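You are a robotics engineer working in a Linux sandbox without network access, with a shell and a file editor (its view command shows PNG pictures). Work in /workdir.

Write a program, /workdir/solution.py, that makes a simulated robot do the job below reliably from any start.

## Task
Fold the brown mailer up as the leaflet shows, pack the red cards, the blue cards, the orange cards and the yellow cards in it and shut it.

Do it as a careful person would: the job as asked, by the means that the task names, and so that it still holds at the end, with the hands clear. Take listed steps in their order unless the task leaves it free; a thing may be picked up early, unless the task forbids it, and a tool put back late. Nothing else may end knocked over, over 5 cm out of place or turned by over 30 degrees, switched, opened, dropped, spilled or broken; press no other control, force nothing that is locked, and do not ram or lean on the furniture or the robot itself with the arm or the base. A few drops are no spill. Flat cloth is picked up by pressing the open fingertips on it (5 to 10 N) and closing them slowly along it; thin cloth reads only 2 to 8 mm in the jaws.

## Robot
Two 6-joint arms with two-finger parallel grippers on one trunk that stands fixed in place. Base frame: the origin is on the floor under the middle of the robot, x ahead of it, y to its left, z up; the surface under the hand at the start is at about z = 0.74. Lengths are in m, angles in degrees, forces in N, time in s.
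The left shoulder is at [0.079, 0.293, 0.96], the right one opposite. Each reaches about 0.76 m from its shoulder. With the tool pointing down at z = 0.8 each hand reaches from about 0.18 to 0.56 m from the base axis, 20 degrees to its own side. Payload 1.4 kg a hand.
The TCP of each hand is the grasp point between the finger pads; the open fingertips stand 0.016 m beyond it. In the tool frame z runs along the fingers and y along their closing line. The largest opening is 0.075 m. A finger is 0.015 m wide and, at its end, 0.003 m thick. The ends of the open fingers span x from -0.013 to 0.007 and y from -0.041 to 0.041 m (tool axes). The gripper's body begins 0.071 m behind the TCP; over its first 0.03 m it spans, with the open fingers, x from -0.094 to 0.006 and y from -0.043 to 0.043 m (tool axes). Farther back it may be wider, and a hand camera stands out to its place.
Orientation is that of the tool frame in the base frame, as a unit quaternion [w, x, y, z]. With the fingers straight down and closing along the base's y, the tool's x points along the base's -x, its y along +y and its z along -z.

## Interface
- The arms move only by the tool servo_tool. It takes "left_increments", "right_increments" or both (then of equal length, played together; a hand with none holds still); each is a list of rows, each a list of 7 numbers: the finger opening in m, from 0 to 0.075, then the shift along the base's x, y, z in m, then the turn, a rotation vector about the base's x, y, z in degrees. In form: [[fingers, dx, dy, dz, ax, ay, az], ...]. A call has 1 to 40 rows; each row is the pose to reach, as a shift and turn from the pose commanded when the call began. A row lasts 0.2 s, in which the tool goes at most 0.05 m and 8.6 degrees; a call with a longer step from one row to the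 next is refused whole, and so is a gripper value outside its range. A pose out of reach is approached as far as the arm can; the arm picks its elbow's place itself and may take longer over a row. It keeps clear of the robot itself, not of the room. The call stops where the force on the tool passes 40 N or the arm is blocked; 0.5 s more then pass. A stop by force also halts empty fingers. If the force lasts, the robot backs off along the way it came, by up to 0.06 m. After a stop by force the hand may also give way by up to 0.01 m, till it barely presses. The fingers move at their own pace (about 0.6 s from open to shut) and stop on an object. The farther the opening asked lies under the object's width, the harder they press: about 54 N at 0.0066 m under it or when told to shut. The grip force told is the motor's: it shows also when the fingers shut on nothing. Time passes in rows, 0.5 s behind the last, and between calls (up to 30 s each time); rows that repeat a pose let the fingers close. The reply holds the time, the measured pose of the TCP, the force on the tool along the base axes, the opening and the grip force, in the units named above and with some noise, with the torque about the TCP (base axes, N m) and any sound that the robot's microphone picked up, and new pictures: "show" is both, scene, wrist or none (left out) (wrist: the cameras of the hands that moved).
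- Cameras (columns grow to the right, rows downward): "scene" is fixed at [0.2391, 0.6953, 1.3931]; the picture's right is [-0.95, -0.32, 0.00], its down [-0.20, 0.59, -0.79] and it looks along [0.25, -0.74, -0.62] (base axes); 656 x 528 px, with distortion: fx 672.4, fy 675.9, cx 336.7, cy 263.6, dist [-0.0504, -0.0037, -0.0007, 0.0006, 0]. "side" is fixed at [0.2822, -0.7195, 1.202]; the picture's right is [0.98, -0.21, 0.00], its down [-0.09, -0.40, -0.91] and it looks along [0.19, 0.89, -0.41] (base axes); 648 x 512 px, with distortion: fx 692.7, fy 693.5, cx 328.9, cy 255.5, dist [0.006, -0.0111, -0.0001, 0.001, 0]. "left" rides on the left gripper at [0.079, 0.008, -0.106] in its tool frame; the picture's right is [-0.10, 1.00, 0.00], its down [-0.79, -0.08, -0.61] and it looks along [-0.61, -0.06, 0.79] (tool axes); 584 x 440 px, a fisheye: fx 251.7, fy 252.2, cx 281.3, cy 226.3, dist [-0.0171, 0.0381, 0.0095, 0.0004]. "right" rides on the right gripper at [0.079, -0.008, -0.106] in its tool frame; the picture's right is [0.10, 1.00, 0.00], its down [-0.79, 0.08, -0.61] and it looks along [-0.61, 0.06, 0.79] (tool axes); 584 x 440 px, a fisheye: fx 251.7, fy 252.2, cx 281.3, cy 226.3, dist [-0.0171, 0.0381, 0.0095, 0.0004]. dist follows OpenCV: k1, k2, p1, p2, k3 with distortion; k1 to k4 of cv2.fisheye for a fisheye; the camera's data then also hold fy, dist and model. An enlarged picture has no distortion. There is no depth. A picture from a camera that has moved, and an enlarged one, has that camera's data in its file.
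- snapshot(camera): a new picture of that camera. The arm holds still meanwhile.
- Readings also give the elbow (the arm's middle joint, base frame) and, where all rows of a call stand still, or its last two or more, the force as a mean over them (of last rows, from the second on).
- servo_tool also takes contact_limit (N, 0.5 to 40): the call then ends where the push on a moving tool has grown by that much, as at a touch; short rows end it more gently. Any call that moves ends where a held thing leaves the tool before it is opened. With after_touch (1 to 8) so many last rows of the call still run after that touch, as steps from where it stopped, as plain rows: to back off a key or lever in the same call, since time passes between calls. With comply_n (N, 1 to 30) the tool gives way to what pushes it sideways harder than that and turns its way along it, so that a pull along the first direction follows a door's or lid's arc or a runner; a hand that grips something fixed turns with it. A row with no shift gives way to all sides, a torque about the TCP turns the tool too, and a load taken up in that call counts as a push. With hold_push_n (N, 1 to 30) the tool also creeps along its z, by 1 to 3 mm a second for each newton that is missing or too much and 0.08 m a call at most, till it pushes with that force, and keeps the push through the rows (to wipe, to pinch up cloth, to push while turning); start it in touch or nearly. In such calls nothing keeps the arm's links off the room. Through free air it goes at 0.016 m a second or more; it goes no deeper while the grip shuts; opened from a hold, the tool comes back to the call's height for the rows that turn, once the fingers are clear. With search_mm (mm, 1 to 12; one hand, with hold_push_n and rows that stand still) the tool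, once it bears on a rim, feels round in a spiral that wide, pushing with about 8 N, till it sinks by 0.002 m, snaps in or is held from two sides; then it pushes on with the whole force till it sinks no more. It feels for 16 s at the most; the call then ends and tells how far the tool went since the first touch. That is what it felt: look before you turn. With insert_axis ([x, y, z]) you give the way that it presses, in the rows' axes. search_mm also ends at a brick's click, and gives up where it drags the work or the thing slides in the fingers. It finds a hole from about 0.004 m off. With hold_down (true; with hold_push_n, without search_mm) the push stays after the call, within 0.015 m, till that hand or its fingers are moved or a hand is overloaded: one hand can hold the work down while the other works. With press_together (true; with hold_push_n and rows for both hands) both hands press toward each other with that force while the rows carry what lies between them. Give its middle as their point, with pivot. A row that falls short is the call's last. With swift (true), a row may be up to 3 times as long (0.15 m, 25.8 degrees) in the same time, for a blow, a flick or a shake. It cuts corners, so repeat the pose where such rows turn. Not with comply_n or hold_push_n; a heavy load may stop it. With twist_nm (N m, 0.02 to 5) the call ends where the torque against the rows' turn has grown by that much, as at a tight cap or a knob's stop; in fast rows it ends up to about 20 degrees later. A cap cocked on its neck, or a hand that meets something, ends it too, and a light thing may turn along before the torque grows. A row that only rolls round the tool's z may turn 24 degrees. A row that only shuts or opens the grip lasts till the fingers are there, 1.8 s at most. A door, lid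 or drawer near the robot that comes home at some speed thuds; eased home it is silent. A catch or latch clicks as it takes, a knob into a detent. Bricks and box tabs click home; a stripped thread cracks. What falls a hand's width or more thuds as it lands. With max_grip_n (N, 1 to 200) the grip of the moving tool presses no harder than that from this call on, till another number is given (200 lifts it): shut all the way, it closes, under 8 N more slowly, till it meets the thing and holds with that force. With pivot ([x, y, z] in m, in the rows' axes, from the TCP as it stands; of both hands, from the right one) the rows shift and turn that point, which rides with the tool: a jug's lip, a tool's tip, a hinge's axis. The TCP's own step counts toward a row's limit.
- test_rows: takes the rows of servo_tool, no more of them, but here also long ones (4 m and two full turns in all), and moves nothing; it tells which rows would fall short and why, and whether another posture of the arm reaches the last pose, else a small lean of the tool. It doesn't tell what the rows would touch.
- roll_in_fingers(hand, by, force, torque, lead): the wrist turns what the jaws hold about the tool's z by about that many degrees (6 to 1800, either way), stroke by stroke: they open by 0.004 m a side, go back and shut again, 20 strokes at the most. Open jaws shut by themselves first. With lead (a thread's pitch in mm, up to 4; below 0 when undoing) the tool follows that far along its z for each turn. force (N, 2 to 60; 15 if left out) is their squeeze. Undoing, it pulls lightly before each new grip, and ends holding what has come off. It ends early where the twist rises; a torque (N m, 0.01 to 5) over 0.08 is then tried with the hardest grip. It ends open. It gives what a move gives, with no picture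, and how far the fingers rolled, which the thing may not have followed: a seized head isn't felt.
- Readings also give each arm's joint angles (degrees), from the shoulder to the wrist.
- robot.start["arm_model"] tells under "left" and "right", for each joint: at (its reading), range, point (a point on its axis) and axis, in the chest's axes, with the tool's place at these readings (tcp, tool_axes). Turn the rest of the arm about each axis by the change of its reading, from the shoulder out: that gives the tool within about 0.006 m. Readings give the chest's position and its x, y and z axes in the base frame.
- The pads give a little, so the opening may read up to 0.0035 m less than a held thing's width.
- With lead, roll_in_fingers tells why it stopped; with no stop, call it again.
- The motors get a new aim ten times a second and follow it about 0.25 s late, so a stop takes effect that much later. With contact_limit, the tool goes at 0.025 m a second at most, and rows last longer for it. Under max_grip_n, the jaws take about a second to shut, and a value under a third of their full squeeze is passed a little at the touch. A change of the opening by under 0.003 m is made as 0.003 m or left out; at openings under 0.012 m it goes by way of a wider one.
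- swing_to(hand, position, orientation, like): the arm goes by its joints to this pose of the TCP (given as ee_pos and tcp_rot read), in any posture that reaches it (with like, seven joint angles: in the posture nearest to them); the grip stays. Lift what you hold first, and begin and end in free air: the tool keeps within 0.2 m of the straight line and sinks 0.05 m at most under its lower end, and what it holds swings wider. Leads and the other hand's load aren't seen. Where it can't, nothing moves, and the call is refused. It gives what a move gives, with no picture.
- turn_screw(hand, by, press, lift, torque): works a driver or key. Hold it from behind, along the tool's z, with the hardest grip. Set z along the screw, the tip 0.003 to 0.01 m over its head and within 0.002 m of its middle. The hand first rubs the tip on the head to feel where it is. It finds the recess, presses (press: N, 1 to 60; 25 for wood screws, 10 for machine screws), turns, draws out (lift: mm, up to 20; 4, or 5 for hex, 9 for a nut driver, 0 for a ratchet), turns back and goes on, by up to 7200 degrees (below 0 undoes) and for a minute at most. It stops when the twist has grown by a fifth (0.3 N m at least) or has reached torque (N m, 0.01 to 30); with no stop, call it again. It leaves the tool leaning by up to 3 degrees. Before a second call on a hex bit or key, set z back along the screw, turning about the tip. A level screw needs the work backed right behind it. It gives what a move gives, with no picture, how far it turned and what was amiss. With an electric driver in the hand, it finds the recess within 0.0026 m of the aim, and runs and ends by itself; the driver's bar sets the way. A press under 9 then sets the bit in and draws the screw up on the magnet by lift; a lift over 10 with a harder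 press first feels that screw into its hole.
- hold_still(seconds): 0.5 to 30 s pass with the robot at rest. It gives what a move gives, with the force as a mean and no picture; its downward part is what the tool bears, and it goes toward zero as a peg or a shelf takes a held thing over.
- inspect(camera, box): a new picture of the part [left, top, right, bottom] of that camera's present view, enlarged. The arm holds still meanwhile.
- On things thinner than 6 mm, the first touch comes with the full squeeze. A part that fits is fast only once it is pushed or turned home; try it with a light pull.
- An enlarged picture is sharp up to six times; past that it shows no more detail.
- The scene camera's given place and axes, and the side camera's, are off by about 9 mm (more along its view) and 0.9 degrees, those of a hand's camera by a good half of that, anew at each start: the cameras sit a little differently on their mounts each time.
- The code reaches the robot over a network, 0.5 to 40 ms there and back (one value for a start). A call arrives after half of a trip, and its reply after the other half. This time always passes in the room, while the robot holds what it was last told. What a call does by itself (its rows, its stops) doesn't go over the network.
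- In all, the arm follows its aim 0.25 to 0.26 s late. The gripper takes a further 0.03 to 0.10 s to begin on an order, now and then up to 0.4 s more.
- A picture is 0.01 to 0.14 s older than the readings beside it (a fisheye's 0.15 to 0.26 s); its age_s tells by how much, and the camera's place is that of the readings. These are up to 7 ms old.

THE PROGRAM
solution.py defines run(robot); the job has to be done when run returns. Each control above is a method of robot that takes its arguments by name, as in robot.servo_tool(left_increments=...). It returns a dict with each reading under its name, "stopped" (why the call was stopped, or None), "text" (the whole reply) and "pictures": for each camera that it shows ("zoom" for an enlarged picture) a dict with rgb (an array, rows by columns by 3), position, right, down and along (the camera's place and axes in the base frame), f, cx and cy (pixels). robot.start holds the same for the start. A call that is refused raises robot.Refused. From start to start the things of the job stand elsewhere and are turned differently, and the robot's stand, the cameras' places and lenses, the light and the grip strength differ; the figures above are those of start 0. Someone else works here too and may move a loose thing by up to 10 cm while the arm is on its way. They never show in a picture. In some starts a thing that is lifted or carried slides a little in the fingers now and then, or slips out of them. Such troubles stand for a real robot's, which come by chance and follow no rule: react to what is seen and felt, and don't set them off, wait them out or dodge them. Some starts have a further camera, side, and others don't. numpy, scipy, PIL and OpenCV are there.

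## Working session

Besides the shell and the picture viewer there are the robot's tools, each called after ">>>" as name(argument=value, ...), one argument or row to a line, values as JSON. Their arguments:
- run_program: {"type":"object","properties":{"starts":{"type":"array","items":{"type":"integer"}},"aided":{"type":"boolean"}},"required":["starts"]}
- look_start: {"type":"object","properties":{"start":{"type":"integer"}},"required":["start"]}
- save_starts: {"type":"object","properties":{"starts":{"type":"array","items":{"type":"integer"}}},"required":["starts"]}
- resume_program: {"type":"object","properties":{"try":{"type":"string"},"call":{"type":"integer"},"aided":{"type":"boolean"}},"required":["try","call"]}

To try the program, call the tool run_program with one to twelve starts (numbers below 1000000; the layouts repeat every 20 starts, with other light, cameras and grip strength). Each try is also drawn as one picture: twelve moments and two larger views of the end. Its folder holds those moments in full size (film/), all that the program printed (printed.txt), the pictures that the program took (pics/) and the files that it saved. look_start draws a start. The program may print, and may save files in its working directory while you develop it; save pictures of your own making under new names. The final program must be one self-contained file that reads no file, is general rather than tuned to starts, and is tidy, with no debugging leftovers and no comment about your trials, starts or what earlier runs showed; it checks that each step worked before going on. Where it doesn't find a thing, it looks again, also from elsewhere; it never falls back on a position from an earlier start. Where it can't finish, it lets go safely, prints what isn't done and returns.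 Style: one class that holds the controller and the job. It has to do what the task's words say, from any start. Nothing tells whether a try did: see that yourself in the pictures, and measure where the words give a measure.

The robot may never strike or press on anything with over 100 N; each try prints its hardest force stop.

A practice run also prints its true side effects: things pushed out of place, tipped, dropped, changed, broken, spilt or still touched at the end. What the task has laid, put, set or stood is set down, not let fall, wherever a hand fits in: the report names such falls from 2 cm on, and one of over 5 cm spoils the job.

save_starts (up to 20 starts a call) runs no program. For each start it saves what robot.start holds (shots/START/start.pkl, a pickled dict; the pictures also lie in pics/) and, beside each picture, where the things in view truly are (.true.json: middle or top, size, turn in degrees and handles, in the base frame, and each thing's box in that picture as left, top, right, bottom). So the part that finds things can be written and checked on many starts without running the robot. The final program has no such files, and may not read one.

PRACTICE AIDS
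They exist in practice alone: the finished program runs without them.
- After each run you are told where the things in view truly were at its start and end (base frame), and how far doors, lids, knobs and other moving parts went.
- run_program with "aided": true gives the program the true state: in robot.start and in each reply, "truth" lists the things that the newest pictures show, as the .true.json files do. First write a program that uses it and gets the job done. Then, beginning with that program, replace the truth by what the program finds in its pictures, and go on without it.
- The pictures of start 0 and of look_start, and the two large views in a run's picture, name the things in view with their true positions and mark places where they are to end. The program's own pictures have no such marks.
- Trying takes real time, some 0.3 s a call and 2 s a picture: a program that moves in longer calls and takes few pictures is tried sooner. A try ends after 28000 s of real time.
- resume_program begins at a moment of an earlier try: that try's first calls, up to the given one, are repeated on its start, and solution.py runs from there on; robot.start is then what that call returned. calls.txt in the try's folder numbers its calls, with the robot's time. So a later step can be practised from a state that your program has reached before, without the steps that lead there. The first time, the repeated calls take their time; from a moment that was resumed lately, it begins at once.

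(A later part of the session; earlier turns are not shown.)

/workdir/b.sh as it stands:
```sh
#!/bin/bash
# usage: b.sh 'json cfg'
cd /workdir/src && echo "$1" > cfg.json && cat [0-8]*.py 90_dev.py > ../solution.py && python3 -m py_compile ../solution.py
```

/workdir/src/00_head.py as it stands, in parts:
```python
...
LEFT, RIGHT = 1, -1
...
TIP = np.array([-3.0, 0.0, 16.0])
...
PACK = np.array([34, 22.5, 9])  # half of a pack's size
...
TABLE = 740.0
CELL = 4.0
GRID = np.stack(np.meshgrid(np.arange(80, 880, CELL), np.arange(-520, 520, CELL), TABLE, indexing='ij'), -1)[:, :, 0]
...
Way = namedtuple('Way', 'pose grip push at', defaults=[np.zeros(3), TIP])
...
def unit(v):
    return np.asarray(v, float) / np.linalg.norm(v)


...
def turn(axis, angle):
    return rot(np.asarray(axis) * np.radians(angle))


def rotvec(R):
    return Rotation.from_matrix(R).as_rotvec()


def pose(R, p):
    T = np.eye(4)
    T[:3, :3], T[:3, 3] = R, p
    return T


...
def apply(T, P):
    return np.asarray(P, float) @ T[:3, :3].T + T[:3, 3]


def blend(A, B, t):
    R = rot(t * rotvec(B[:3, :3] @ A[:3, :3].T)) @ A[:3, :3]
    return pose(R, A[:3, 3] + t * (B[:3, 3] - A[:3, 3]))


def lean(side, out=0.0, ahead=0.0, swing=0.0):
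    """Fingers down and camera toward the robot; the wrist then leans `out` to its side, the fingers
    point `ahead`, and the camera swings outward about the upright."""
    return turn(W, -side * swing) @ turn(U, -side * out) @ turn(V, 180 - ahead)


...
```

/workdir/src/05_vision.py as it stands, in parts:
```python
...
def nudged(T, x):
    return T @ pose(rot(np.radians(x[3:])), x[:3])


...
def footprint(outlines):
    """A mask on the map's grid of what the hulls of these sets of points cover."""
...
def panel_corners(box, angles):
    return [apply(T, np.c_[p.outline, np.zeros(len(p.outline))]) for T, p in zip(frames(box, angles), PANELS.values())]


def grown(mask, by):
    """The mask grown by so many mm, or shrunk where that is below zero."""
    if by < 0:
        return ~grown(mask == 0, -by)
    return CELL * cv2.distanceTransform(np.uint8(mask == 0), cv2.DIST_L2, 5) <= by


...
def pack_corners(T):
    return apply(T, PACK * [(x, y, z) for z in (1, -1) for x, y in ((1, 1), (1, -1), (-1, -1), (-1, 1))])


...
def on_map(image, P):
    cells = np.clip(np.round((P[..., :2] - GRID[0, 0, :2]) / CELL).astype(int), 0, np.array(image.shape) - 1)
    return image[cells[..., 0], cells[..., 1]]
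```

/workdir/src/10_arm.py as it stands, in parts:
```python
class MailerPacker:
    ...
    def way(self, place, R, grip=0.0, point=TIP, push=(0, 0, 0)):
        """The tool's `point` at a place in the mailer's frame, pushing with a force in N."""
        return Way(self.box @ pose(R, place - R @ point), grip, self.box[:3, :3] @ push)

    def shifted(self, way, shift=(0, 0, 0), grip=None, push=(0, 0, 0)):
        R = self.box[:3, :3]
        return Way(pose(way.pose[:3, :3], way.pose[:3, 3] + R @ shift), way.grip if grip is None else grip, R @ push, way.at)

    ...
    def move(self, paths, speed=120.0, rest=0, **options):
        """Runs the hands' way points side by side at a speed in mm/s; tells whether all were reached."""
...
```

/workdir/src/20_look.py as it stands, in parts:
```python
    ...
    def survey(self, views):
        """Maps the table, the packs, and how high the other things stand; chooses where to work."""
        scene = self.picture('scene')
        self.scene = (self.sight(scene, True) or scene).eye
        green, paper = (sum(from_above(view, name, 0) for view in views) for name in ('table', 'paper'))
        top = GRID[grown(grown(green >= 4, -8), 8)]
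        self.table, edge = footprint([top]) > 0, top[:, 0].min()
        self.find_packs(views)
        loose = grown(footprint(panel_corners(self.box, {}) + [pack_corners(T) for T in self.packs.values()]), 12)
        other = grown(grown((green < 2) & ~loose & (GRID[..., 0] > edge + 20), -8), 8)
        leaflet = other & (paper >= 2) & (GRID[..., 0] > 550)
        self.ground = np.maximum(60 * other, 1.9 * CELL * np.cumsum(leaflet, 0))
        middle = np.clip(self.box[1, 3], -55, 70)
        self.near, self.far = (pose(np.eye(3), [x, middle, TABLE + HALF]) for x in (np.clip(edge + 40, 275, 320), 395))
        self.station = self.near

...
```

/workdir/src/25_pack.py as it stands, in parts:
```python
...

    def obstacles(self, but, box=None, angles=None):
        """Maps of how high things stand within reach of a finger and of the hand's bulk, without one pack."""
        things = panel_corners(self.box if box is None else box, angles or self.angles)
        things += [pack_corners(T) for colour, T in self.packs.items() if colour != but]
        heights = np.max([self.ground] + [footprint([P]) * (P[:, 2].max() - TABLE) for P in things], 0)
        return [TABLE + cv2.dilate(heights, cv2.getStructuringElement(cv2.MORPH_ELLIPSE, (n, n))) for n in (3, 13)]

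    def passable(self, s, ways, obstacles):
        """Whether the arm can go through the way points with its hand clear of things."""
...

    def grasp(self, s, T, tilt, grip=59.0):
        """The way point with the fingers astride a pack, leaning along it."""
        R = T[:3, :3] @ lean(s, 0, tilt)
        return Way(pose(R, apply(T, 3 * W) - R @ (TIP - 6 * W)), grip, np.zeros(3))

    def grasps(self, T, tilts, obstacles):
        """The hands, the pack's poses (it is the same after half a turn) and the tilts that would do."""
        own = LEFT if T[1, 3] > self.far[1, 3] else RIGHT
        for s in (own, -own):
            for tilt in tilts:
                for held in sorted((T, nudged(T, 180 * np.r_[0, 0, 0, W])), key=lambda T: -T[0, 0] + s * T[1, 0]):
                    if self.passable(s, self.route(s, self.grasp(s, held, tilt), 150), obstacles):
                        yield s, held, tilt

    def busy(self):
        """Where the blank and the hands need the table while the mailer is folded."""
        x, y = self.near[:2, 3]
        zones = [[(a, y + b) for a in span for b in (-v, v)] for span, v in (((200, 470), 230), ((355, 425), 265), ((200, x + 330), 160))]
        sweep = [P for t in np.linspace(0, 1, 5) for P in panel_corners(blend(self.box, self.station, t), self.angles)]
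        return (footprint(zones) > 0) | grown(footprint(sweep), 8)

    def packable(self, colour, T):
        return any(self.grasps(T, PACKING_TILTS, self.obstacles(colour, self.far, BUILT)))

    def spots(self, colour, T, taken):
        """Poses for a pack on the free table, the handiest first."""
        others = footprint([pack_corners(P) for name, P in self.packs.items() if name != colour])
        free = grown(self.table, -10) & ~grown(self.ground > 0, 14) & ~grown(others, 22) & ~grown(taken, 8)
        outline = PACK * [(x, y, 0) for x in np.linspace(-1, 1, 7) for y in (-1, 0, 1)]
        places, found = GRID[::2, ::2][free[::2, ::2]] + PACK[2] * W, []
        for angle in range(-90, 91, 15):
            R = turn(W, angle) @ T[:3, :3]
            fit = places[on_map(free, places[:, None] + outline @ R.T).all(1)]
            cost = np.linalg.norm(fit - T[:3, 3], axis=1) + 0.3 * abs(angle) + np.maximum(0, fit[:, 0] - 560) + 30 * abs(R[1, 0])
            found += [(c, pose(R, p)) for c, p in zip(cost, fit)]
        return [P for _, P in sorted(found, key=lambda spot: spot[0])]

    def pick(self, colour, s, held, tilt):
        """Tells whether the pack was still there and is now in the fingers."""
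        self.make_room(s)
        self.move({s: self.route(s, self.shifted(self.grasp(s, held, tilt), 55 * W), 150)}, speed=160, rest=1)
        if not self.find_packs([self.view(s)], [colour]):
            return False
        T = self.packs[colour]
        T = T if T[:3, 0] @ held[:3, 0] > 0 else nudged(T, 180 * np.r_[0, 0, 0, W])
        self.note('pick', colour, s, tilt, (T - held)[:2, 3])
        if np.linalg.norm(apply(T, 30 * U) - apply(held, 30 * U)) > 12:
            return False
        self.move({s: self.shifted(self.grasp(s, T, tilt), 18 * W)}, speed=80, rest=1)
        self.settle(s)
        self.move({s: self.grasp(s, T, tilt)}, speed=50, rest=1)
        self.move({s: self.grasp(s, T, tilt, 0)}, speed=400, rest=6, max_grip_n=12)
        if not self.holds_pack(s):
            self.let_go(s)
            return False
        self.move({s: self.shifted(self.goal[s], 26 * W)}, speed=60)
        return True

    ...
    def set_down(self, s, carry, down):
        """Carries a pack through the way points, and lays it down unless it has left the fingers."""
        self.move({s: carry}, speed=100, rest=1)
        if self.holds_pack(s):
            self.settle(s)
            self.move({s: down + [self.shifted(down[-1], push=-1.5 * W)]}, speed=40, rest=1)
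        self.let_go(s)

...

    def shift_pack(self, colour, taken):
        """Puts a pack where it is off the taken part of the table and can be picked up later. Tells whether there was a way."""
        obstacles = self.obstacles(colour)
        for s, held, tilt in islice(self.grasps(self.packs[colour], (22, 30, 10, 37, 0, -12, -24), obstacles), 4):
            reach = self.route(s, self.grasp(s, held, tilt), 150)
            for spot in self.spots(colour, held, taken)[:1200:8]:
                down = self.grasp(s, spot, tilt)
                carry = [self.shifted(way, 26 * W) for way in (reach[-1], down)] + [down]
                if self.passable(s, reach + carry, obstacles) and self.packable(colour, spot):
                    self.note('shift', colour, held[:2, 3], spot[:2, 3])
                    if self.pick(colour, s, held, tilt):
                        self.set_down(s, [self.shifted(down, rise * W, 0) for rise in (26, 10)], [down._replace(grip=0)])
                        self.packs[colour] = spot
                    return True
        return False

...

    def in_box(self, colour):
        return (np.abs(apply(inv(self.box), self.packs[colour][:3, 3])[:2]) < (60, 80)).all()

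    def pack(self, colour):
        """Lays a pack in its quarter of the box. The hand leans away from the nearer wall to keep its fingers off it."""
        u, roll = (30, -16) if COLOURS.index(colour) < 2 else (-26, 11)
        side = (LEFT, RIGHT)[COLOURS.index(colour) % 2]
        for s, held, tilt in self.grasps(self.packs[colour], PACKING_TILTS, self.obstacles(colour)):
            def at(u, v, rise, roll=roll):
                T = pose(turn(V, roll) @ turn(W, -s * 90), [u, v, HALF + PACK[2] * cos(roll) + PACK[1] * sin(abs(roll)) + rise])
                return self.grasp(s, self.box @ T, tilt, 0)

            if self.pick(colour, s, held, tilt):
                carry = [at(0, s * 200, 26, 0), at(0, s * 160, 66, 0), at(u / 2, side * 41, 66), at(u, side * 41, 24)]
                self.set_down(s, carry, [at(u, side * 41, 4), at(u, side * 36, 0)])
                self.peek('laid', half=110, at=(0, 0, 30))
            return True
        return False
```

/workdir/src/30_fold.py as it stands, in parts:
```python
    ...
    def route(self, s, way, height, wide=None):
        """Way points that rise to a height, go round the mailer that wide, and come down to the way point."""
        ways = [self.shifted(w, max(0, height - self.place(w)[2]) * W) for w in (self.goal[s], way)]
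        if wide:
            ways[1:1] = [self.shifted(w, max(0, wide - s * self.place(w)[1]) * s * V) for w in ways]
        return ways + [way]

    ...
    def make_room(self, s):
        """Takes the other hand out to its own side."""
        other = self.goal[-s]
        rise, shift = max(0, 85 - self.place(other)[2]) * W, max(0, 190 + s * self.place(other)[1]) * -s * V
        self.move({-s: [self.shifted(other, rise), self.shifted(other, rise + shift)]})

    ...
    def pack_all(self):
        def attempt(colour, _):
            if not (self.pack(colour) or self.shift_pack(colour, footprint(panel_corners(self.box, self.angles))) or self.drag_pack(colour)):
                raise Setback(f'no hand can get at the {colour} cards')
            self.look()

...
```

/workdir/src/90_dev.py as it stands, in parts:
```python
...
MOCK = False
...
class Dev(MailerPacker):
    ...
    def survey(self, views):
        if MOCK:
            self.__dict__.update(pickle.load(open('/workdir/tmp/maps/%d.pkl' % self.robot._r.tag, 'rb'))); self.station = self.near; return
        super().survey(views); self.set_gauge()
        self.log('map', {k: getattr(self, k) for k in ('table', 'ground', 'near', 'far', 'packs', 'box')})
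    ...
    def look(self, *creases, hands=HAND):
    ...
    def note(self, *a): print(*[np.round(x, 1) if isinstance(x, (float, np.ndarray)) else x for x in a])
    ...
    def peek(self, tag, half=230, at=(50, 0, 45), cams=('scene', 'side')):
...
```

View /workdir/tmp/m1.png

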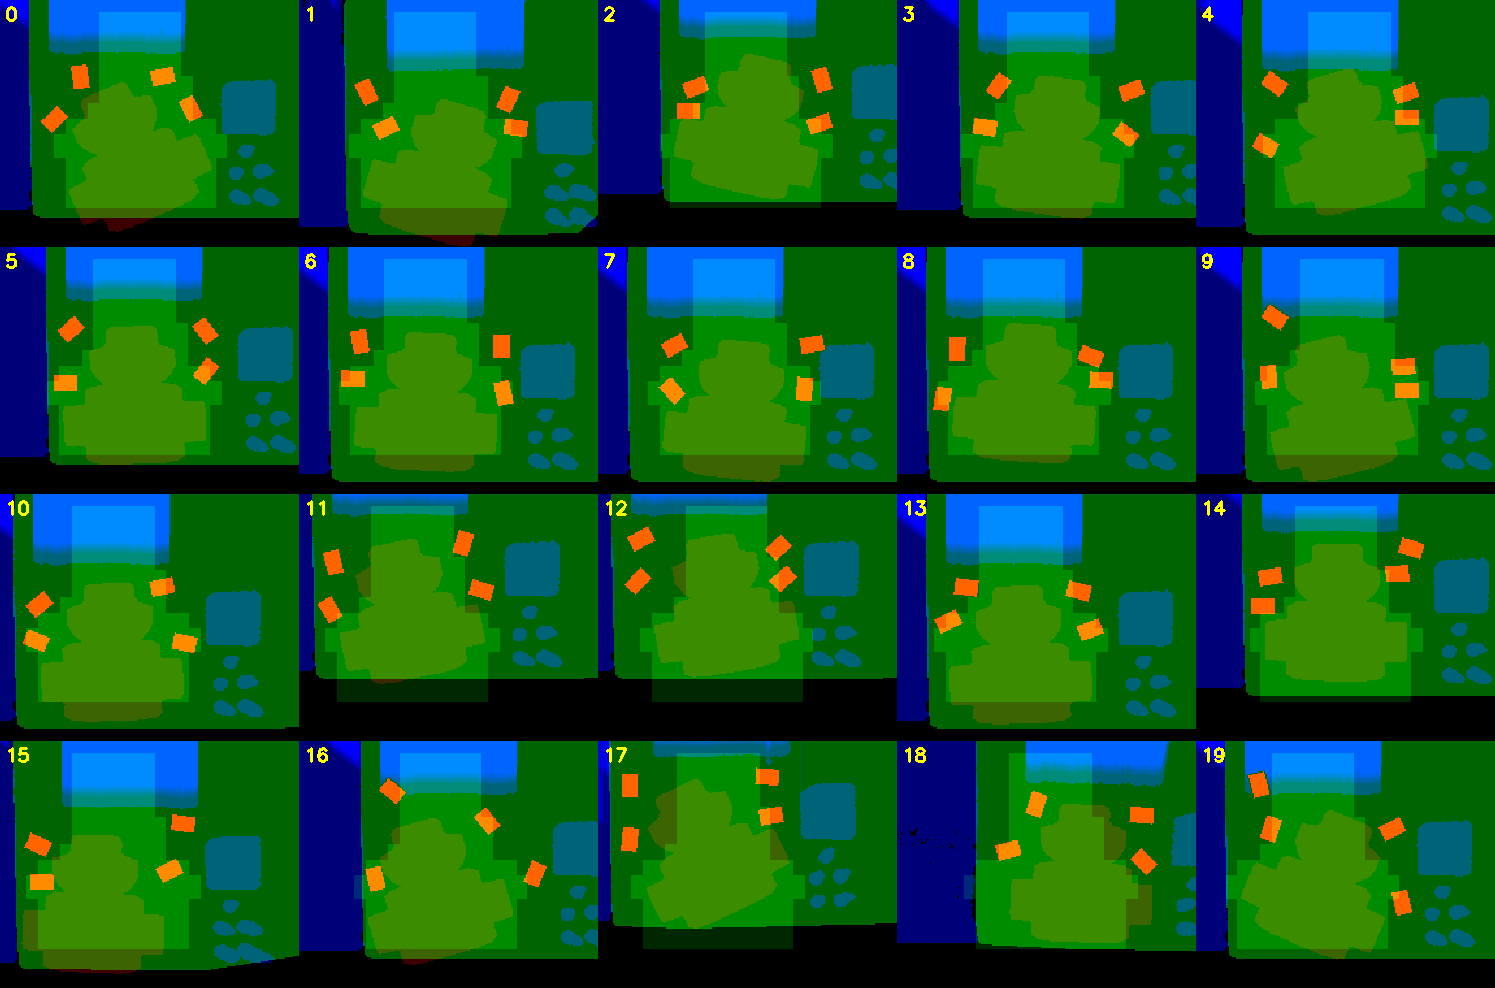

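```bash
cd /workdir && python3 - <<'E'
p='src/25_pack.py'; s=open(p).read()
def rep(a,b,n=1):
    global s
    assert a in s, a
    s=s.replace(a,b)
def between(a,b,new):
    global s
    i=s.index(a); k=s.index(b,i); s=s[:i]+new+s[k:]
rep("    def obstacles(self, but, box=None, angles=None):","    def obstacles(self, but):")
rep("""        things = panel_corners(self.box if box is None else box, angles or self.angles)
        things += [pack_corners""","""        things = panel_corners(self.box, self.angles) + [pack_corners""")
rep("""        own = LEFT if T[1, 3] > self.far[1, 3] else RIGHT
        for s in (own, -own):
""","""        for s in (self.side_of(T), -self.side_of(T)):
""")
rep("    def grasp(self, s, T, tilt","""    def side_of(self, T):
        return LEFT if T[1, 3] > self.station[1, 3] else RIGHT

    def grasp(self, s, T, tilt""")
between("    def busy(self):","    def pick(",'''    def busy(self):
        """Where the blank and the hands need the table while the mailer is folded."""
        x, y = self.near[:2, 3]
        zones = (200, 468, -228, 228), (360, 420, -262, 262), (200, 515, -158, 158), (200, x + 325, -155, 0), (200, 800, -120, 120)
        sweep = [P for t in np.linspace(0, 1, 5) for P in panel_corners(blend(self.box, self.station, t), self.angles)]
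        return footprint([[(a, y + b) for a in zone[:2] for b in zone[2:]] for zone in zones] + sweep) > 0

    def spots(self, colour, T, taken, toward):
        """Poses for a pack on the free table: near a point, and turned so that the hand can lean outward."""
        others = footprint([pack_corners(P) for name, P in self.packs.items() if name != colour])
        free = grown(self.table, -4) & ~grown(self.ground > 0, 6) & ~grown(others, 14) & ~grown(taken, 7)
        outline = PACK * [(x, y, 0) for x in np.linspace(-1, 1, 7) for y in (-1, 0, 1)]
        places, found = GRID[::2, ::2][free[::2, ::2]] + PACK[2] * W, []
        for swing in range(-30, 91, 15):
            R = turn(W, -self.side_of(T) * swing)
            fit = places[on_map(free, places[:, None] + outline @ R.T).all(1)]
            cost = np.linalg.norm(fit[:, :2] - toward, axis=1) + 0.3 * abs(swing) + np.maximum(0, fit[:, 0] - 580 + abs(swing))
            found += [(cost[i], pose(R, fit[i])) for i in np.argsort(cost)[:150:6]]
        return [P for _, P in sorted(found, key=lambda spot: spot[0])]

''')
between("    def shift_pack(","    def in_box(",'''    def shift_pack(self, colour, taken, toward):
        """Moves a pack off the taken part of the table, toward a point. Tells whether there was a way."""
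        obstacles = self.obstacles(colour)
        grasps = list(islice(self.grasps(self.packs[colour], (22, 30, 10, 37, 0, -12), obstacles), 3))
        for s, held, tilt in grasps:
            reach = self.route(s, self.grasp(s, held, tilt), 150)
            for spot in self.spots(colour, held, taken, toward):
                down = self.grasp(s, spot, tilt)
                if self.passable(s, reach + [self.shifted(way, 26 * W) for way in (reach[-1], down)] + [down], obstacles):
                    self.note('shift', colour, held[:2, 3], spot[:2, 3], np.degrees(rotvec(spot[:3, :3])[2]))
                    if self.pick(colour, s, held, tilt):
                        self.set_down(s, [self.shifted(down, rise * W, 0) for rise in (26, 10)], [down._replace(grip=0)])
                        self.packs[colour] = spot
                    return True
        return not grasps and self.drag_pack(colour, obstacles)

    def drag_pack(self, colour, obstacles):
        """Draws a pack that no hand can grasp into the open with a fingertip. Tells whether there was a way."""
        T = self.packs[colour]
        s, goals = self.side_of(T), [nudged(T, [*far * turn(W, a)[0], 0, 0, 0]) for far in (30, 55, 80, 110) for a in range(0, 360, 20)]
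        for goal in sorted(goals, key=lambda P: np.linalg.norm(P[:2, 3] - self.handy(s))):
            track = footprint([np.r_[pack_corners(T), pack_corners(goal)]]) > grown(footprint([pack_corners(T)]), 8)
            if (obstacles[0][track] > TABLE).any() or not self.table[track].all():
                continue
            for tilt in ((0, 25, 0), (0, 42, 0), (0, 25, 70), (-35, 20, 90), (-50, 20, 90)):
                R = lean(s, *tilt)
                on, there = (Way(pose(R, apply(P, PACK[2] * W) - R @ TIP), 0, np.zeros(3)) for P in (T, goal))
                reach = self.route(s, self.shifted(on, 10 * W), 150)
                if self.passable(s, reach + [self.shifted(there, 10 * W)], obstacles):
                    self.note('drag', colour, T[:2, 3], goal[:2, 3], tilt)
                    pull = 3 * unit((goal - T)[:3, 3]) - 6 * W
                    self.make_room(s)
                    self.move({s: reach}, speed=160)
                    self.move({s: [on, on._replace(push=-6 * W), on._replace(push=pull), there._replace(push=pull), there, there, self.shifted(there, 30 * W)]}, speed=50)
                    self.packs[colour] = goal
                    return True
        return False

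    def handy(self, s):
        """Where a hand picks up best."""
        return 430, self.station[1, 3] + s * 200

    def clear_table(self):
        """Moves the packs that lie in the way of the folding; where there is no room, first their neighbours."""
        spare = set(self.packs)
        for _ in range(10):
            busy, packs = self.busy(), sorted(self.packs.items(), key=lambda pack: -pack[1][0, 3])
            crowding = {colour: T for colour, T in packs if (busy & footprint([pack_corners(T)])).any()}
            moves = [(colour, T[:2, 3]) for colour, T in crowding.items()]
            moves += [(colour, (600, 400 * self.side_of(T))) for colour, T in packs
                      if colour in spare - set(crowding) and self.side_of(T) in map(self.side_of, crowding.values())]
            moved = next((colour for colour, toward in moves if self.shift_pack(colour, busy, toward)), None)
            if not moved:
                self.note('left crowding', list(crowding)) if crowding else 0
                return
            spare -= {moved} - set(crowding)
            self.look()

''')
rep("""                self.peek('laid', half=110, at=(0, 0, 30))
""","""                self.packs[colour] = self.box @ pose(turn(W, 90), [u, side * 36, PACK[2]]) if MOCK else self.packs[colour]
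                self.peek('laid', half=110, at=(0, 0, 30))
""")
open(p,'w').write(s)
p='src/30_fold.py'; s=open(p).read()
rep("""            if not (self.pack(colour) or self.shift_pack(colour, footprint(panel_corners(self.box, self.angles))) or self.drag_pack(colour)):""",
"""            taken = grown(footprint(panel_corners(self.box, self.angles)), 50)
            if not (self.pack(colour) or self.shift_pack(colour, taken, self.handy(self.side_of(self.packs[colour])))):""")
open(p,'w').write(s)
p='src/20_look.py'; s=open(p).read()
rep("""        self.ground = np.maximum(60 * other, 1.9 * CELL * np.cumsum(leaflet, 0))
""","""        self.ground = np.max([60 * other, 1.9 * CELL * np.cumsum(leaflet, 0), 125 * (GRID[..., 0] < 175)], 0)
""")
open(p,'w').write(s)
p='src/90_dev.py'; s=open(p).read()
rep("self.station = self.near; return","self.station = self.near; self.ground[GRID[..., 0] < 175] = 125; return")
open(p,'w').write(s)
E
./b.sh '{"steps":["j.survey(0)","j.park(1,-1)","j.arrange()","print(\"--\");j.box=j.station=j.far;j.angles=dict(BUILT);j.look()","j.pack_all()"]}'; time (python3 dev/mock2.py 0,1,2,3,4,5,6,7,8,9 -v > tmp/o1.txt 2>&1 & python3 dev/mock2.py 10,11,12,13,14,15,16,17,18,19 -v > tmp/o2.txt 2>&1; wait); cat tmp/o1.txt tmp/o2.txt | grep -v "^!!" | grep -v "^pick\|^$" | tr '\n' ';' | sed 's/END t [0-9]*;/\n/g' | sed 's/\. / /g; s/\.\]/]/g'; cat tmp/o1.txt tmp/o2.txt | grep "^!!" | sed "s/'[a-z_<>]*:[0-9]*', //g" | cut -c1-150 | head -40
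```

```text
drag yellow [604  -81.8] [ 587.2 -190.5] (0, 42, 0);drag yellow [ 587.2 -190.5] [ 572.7 -216.8] (0, 25, 0);shift blue [ 505.1 -168 ] [ 504 -216] 90.0;--;drag yellow [ 572.7 -216.8] [ 468.6 -181.3] (0, 25, 0);
shift blue [ 446.7 -246.9] [ 456 -272] 90.0;shift orange [555.9 211.6] [568 208] 0.0;left crowding ['red'];shift orange [568 208] [568 208] 0.0;left crowding ['red'];--;
drag orange [571 119] [560.2 147 ] (0, 25, 0);drag red [499 140] [488.7 168.2] (0, 25, 0);shift blue [ 459 -262] [ 464 -296] 0.0;shift orange [560.2 147 ] [560 160] 0.0;left crowding ['red'];drag red [488.7 168.2] [434.6 158.6] (0, 25, 0);shift orange [560 160] [576 168] 0.0;left crowding ['red'];--;
shift orange [575 106] [576 112] 0.0;shift red [448 149] [520 168] 30.0;shift blue [ 426 -285] [ 464 -304] 0.0;--;
shift blue [ 552 -226] [ 560 -240] 0.0;shift yellow [ 477 -230] [ 584 -320] 0.0;shift red [392 205] [464 216] 0.0;--;drag orange [581 177] [474.3 150.4] (0, 25, 0);
shift blue [ 458 -214] [ 464 -256] 0.0;shift red [421 218] [504 216] -75.0;--;
shift red [435 255] [ 248 -248] -90.0;shift blue [ 390 -210] [ 328 -248] 45.0;shift blue [ 328 -248] [ 328 -248] 45.0;shift blue [ 328 -248] [ 328 -248] 45.0;shift blue [ 328 -248] [ 328 -248] 45.0;shift blue [ 328 -248] [ 328 -248] 45.0;shift blue [ 328 -248] [ 328 -248] 45.0;shift blue [ 328 -248] [ 328 -248] 45.0;shift blue [ 328 -248] [ 328 -248] 45.0;shift blue [ 328 -248] [ 328 -248] 45.0;--;
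drag yellow [ 403 -216] [ 427.3 -198.4] (0, 25, 0);shift yellow [ 427.3 -198.4] [ 616 -216] 0.0;shift red [397 191] [464 264] 0.0;--;drag blue [ 539 -239] [ 497.8 -170.4] (0, 25, 0);
shift yellow [ 503 -177] [ 512 -176] 0.0;shift blue [ 430 -209] [ 328 -240] 90.0;drag red [372 279] [426.3 270.4] (0, 25, 0);shift orange [527 233] [544 272] 0.0;shift red [426.3 270.4] [560 200] 15.0;--;
shift yellow [ 471 -219] [ 512 -224] 0.0;shift orange [440 196] [488 216] -60.0;shift blue [ 399 -230] [ 320 -304] 30.0;--;drag red [623 177] [546.1 154.9] (0, 42, 0);drag red [546.1 154.9] [481.4 107.9] (0, 25, 0);drag red [481.4 107.9] [423.8 163.5] (0, 25, 0);
dry run done: 126 calls 222 s;SETBACK j.pack_all() the red cards are not in the mailer;drag yellow [553 -80] [ 451  -121.2] (0, 25, 0);shift orange [500 298] [512 296] 0.0;drag yellow [ 451  -121.2] [ 446.8 -150.9] (0, 25, 0);shift yellow [ 446.8 -150.9] [ 512 -152] 0.0;shift red [388 308] [560 232] 15.0;shift blue [ 381 -149] [ 328 -208] -30.0;--;
shift red [483 324] [504 320] 15.0;--;drag yellow [688 -86] [578.2 -91.8] (-35, 20, 90);
drag yellow [ 674 -137] [ 644.9 -144.3] (0, 42, 0);drag yellow [ 644.9 -144.3] [ 653.2 -115.4] (0, 42, 0);drag yellow [ 653.2 -115.4] [ 644.9 -144.3] (0, 42, 0);drag yellow [ 644.9 -144.3] [ 653.2 -115.4] (0, 42, 0);drag yellow [ 653.2 -115.4] [ 644.9 -144.3] (0, 42, 0);drag yellow [ 644.9 -144.3] [ 653.2 -115.4] (0, 42, 0);drag yellow [ 653.2 -115.4] [ 644.9 -144.3] (0, 42, 0);drag yellow [ 644.9 -144.3] [ 653.2 -115.4] (0, 42, 0);drag yellow [ 653.2 -115.4] [ 644.9 -144.3] (0, 42, 0);drag yellow [ 644.9 -144.3] [ 653.2 -115.4] (0, 42, 0);drag yellow [ 653.2 -115.4] [ 623.3 -112.3] (0, 42, 0);drag yellow [ 623.3 -112.3] [ 644.2 -133.9] (0, 42, 0);drag yellow [ 644.2 -133.9] [ 623.3 -112.3] (0, 42, 0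);drag yellow [ 623.3 -112.3] [ 644.2 -133.9] (0, 42, 0);drag yellow [ 644.2 -133.9] [ 623.3 -112.3] (0, 42, 0);drag yellow [ 623.3 -112.3] [ 644.2 -133.9] (0, 42, 0);drag yellow [ 644.2 -133.9] [ 623.3 -112.3] (0, 42, 0);drag yellow [ 623.3 -112.3] [ 644.2 -133.9] (0, 42, 0);drag yellow [ 644.2 -133.9] [ 623.3 -112.3] (0, 42, 0);drag yellow [ 623.3 -112.3] [ 644.2 -133.9] (0, 42, 0);--;drag red [701 286] [613.2 219.8] (0, 42, 0);drag red [613.2 219.8] [508  187.6] (0, 25, 0);drag blue [ 578 -150] [ 470 -171] (0, 25, 0);drag yellow [ 644.2 -133.9] [ 537.4 -160.5] (0, 42, 0);drag yellow [ 537.4 -160.5] [ 430.7 -187.1] (0, 25, 0);
shift blue [ 540 -140] [ 544 -152] 0.0;shift red [448 262] [504 272] 30.0;shift red [504 272] [504 272] 30.0;shift red [504 272] [504 272] 30.0;shift red [504 272] [504 272] 30.0;shift red [504 272] [504 272] 30.0;shift red [504 272] [504 272] 30.0;shift red [504 272] [504 272] 30.0;shift red [504 272] [504 272] 30.0;shift red [504 272] [504 272] 30.0;shift red [504 272] [504 272] 30.0;shift red [504 272] [504 272] 30.0;shift red [504 272] [504 272] 30.0;shift red [504 272] [504 272] 30.0;shift red [504 272] [504 272] 30.0;shift red [504 272] [504 272] 30.0;shift red [504 272] [504 272] 30.0;shift red [504 272] [504 272] 30.0;shift red [504 272] [504 272] 30.0;shift red [504 272] [504 272] 30.0;--;drag orange [552 206] [446.8 238.2] (0, 25, 0);
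drag blue [ 595 -200] [ 487.4 -222.9] (0, 25, 0);shift blue [ 487.4 -222.9] [ 512 -224] 0.0;--;drag orange [585 191] [475 191] (0, 25, 0);drag yellow [ 673 -243] [ 563.8 -229.6] (0, 42, 0);
shift blue [ 439.9 -102.4] [ 512 -120] 0.0;shift red [406.5 289 ] [576 240] 0.0;--;drag yellow [ 584.9 -144.6] [ 475  -148.8] (0, 25, 0);
drag orange [685 132] [606.2 145.9] (0, 42, 0);drag orange [606.2 145.9] [586.9 168.9] (0, 25, 0);shift yellow [ 593 -160] [ 576 -208] 0.0;shift blue [ 430 -307] [ 432 -312] 0.0;shift orange [586.9 168.9] [608 168] 0.0;left crowding ['red'];drag red [415 184] [444.8 180.9] (0, 25, 0);drag red [444.8 180.9] [415 184] (0, 25, 0);drag red [415 184] [444.8 180.9] (0, 25, 0);drag red [444.8 180.9] [415 184] (0, 25, 0);drag red [415 184] [444.8 180.9] (0, 25, 0);drag red [444.8 180.9] [415 184] (0, 25, 0);drag red [415 184] [444.8 180.9] (0, 25, 0);drag red [444.8 180.9] [415 184] (0, 25, 0);drag red [415 184] [444.8 180.9] (0, 25, 0);drag red [444.8 180.9] [415 184] (0, 25, 0);--;drag red [415 184] [444.8 180.9] (0, 25, 0);drag red [444.8 180.9] [415 184] (0, 25, 0);drag red [415 184] [444.8 180.9] (0, 25, 0);drag red [444.8 180.9] [415 184] (0, 25, 0);drag red [415 184] [444.8 180.9] (0, 25, 0);drag red [444.8 180.9] [415 184] (0, 25, 0);drag red [415 184] [444.8 180.9] (0, 25, 0);drag red [444.8 180.9] [415 184] (0, 25, 0);
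drag yellow [ 729.2 -101.4] [ 674.4 -106.6] (-50, 20, 90);drag blue [ 608.9 -113.4] [ 603.4 -142.9] (0, 42, 0);drag blue [ 603.4 -142.9] [ 598.5 -113.3] (0, 25, 0);drag blue [ 598.5 -113.3] [ 603.4 -142.9] (0, 42, 0);drag blue [ 603.4 -142.9] [ 598.5 -113.3] (0, 25, 0);drag blue [ 598.5 -113.3] [ 603.4 -142.9] (0, 42, 0);drag blue [ 603.4 -142.9] [ 598.5 -113.3] (0, 25, 0);drag blue [ 598.5 -113.3] [ 603.4 -142.9] (0, 42, 0);drag blue [ 603.4 -142.9] [ 598.5 -113.3] (0, 25, 0);drag blue [ 598.5 -113.3] [ 603.4 -142.9] (0, 42, 0);drag blue [ 603.4 -142.9] [ 493.4 -141.6] (0, 25, 0);shift blue [ 493.4 -141.6] [ 512 -144] 0.0;--;drag orange [702.7 321.2] [600  281.8] (0, 42, 0);drag yellow [ 674.4 -106.6] [ 564.9 -116.9] (0, 42, 0);drag yellow [ 564.9 -116.9] [ 455.4 -127.3] (0, 25, 0);
drag orange [645   -9.1] [588.4  85.2] (-35, 20, 90);shift orange [588.4  85.2] [584  96] 0.0;shift orange [584  96] [592 112] 0.0;left crowding ['red'];shift orange [592 112] [592 112] 0.0;left crowding ['red'];--;drag red [503.2  77.1] [437.5 122.9] (0, 42, 0);drag yellow [ 611.3 -333.9] [ 505.2 -305 ] (0, 25, 0);
shift red [569 189] [568 216] 0.0;shift blue [ 342 -214] [ 336 -224] -15.0;--;drag orange [704 225] [650.9 210.8] (0, 42, 0);drag orange [650.9 210.8] [541.3 220.4] (0, 42, 0);drag yellow [ 568 -185] [ 466.7 -142 ] (0, 25, 0);
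dry run done: 119 calls 213 s;!! 1 call 1 ['park:935'] {'ik right': (4, ('0/11', 'j4'))}
!! 1 call 34 ['slide:1037'] {'body right': (26, ('4/6', 4))}
!! 6 call 11 ['set_down:816'] {'arms': (-41, ('25/29', (19, 3)))}
!! 6 call 12 ['settle:556'] {'arms': (-29, ('0/2', (19, 2)))}
!! 6 call 13 ['settle:556'] {'arms': (-24, ('0/2', (19, 2)))}
!! 6 call 14 ['settle:556'] {'arms': (-29, ('1/2', (19, 2)))}
!! 6 call 15 ['set_down:819'] {'arms': (-28, ('0/4', (19, 2)))}
!! 6 call 16 ['let_go:824'] {'arms': (-28, ('3/4', (19, 2)))}
!! 6 call 17 ['let_go:825'] {'arms': (-44, ('2/5', (19, 3)))}
!! 6 call 18 ['park:935'] {'arms': (-50, ('2/19', (15, 15))), 'ik left': (-99, ('2/19', 'j3'))}
!! 8 call 67 ['park:935'] {'ik left': (3, ('2/15', 'j4'))}
!! 9 call 43 ['set_down:819'] {'body right': (25, ('3/4', 0))}
!! 9 call 45 ['let_go:825'] {'body right': (22, ('1/5', 0))}
!! 17 call 13 ['park:935'] {'ik right': (2, ('3/14', 'j3'))}
!! 17 call 21 ['park:935'] {'ik right': (2, ('3/14', 'j3'))}
!! 17 call 29 ['park:935'] {'ik right': (2, ('3/14', 'j3'))}
!! 17 call 37 ['park:935'] {'ik right': (2, ('3/14', 'j3'))}
!! 19 call 1 ['park:935'] {'ik right': (4, ('0/12', 'j4'))}
!! 19 call 30 ['set_down:819'] {'body right': (27, ('2/4', 0))}
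!! 19 call 32 ['let_go:825'] {'body right': (23, ('1/5', 0))}
real	1m9.871s
user	2m17.346s
sys	0m0.593s
```

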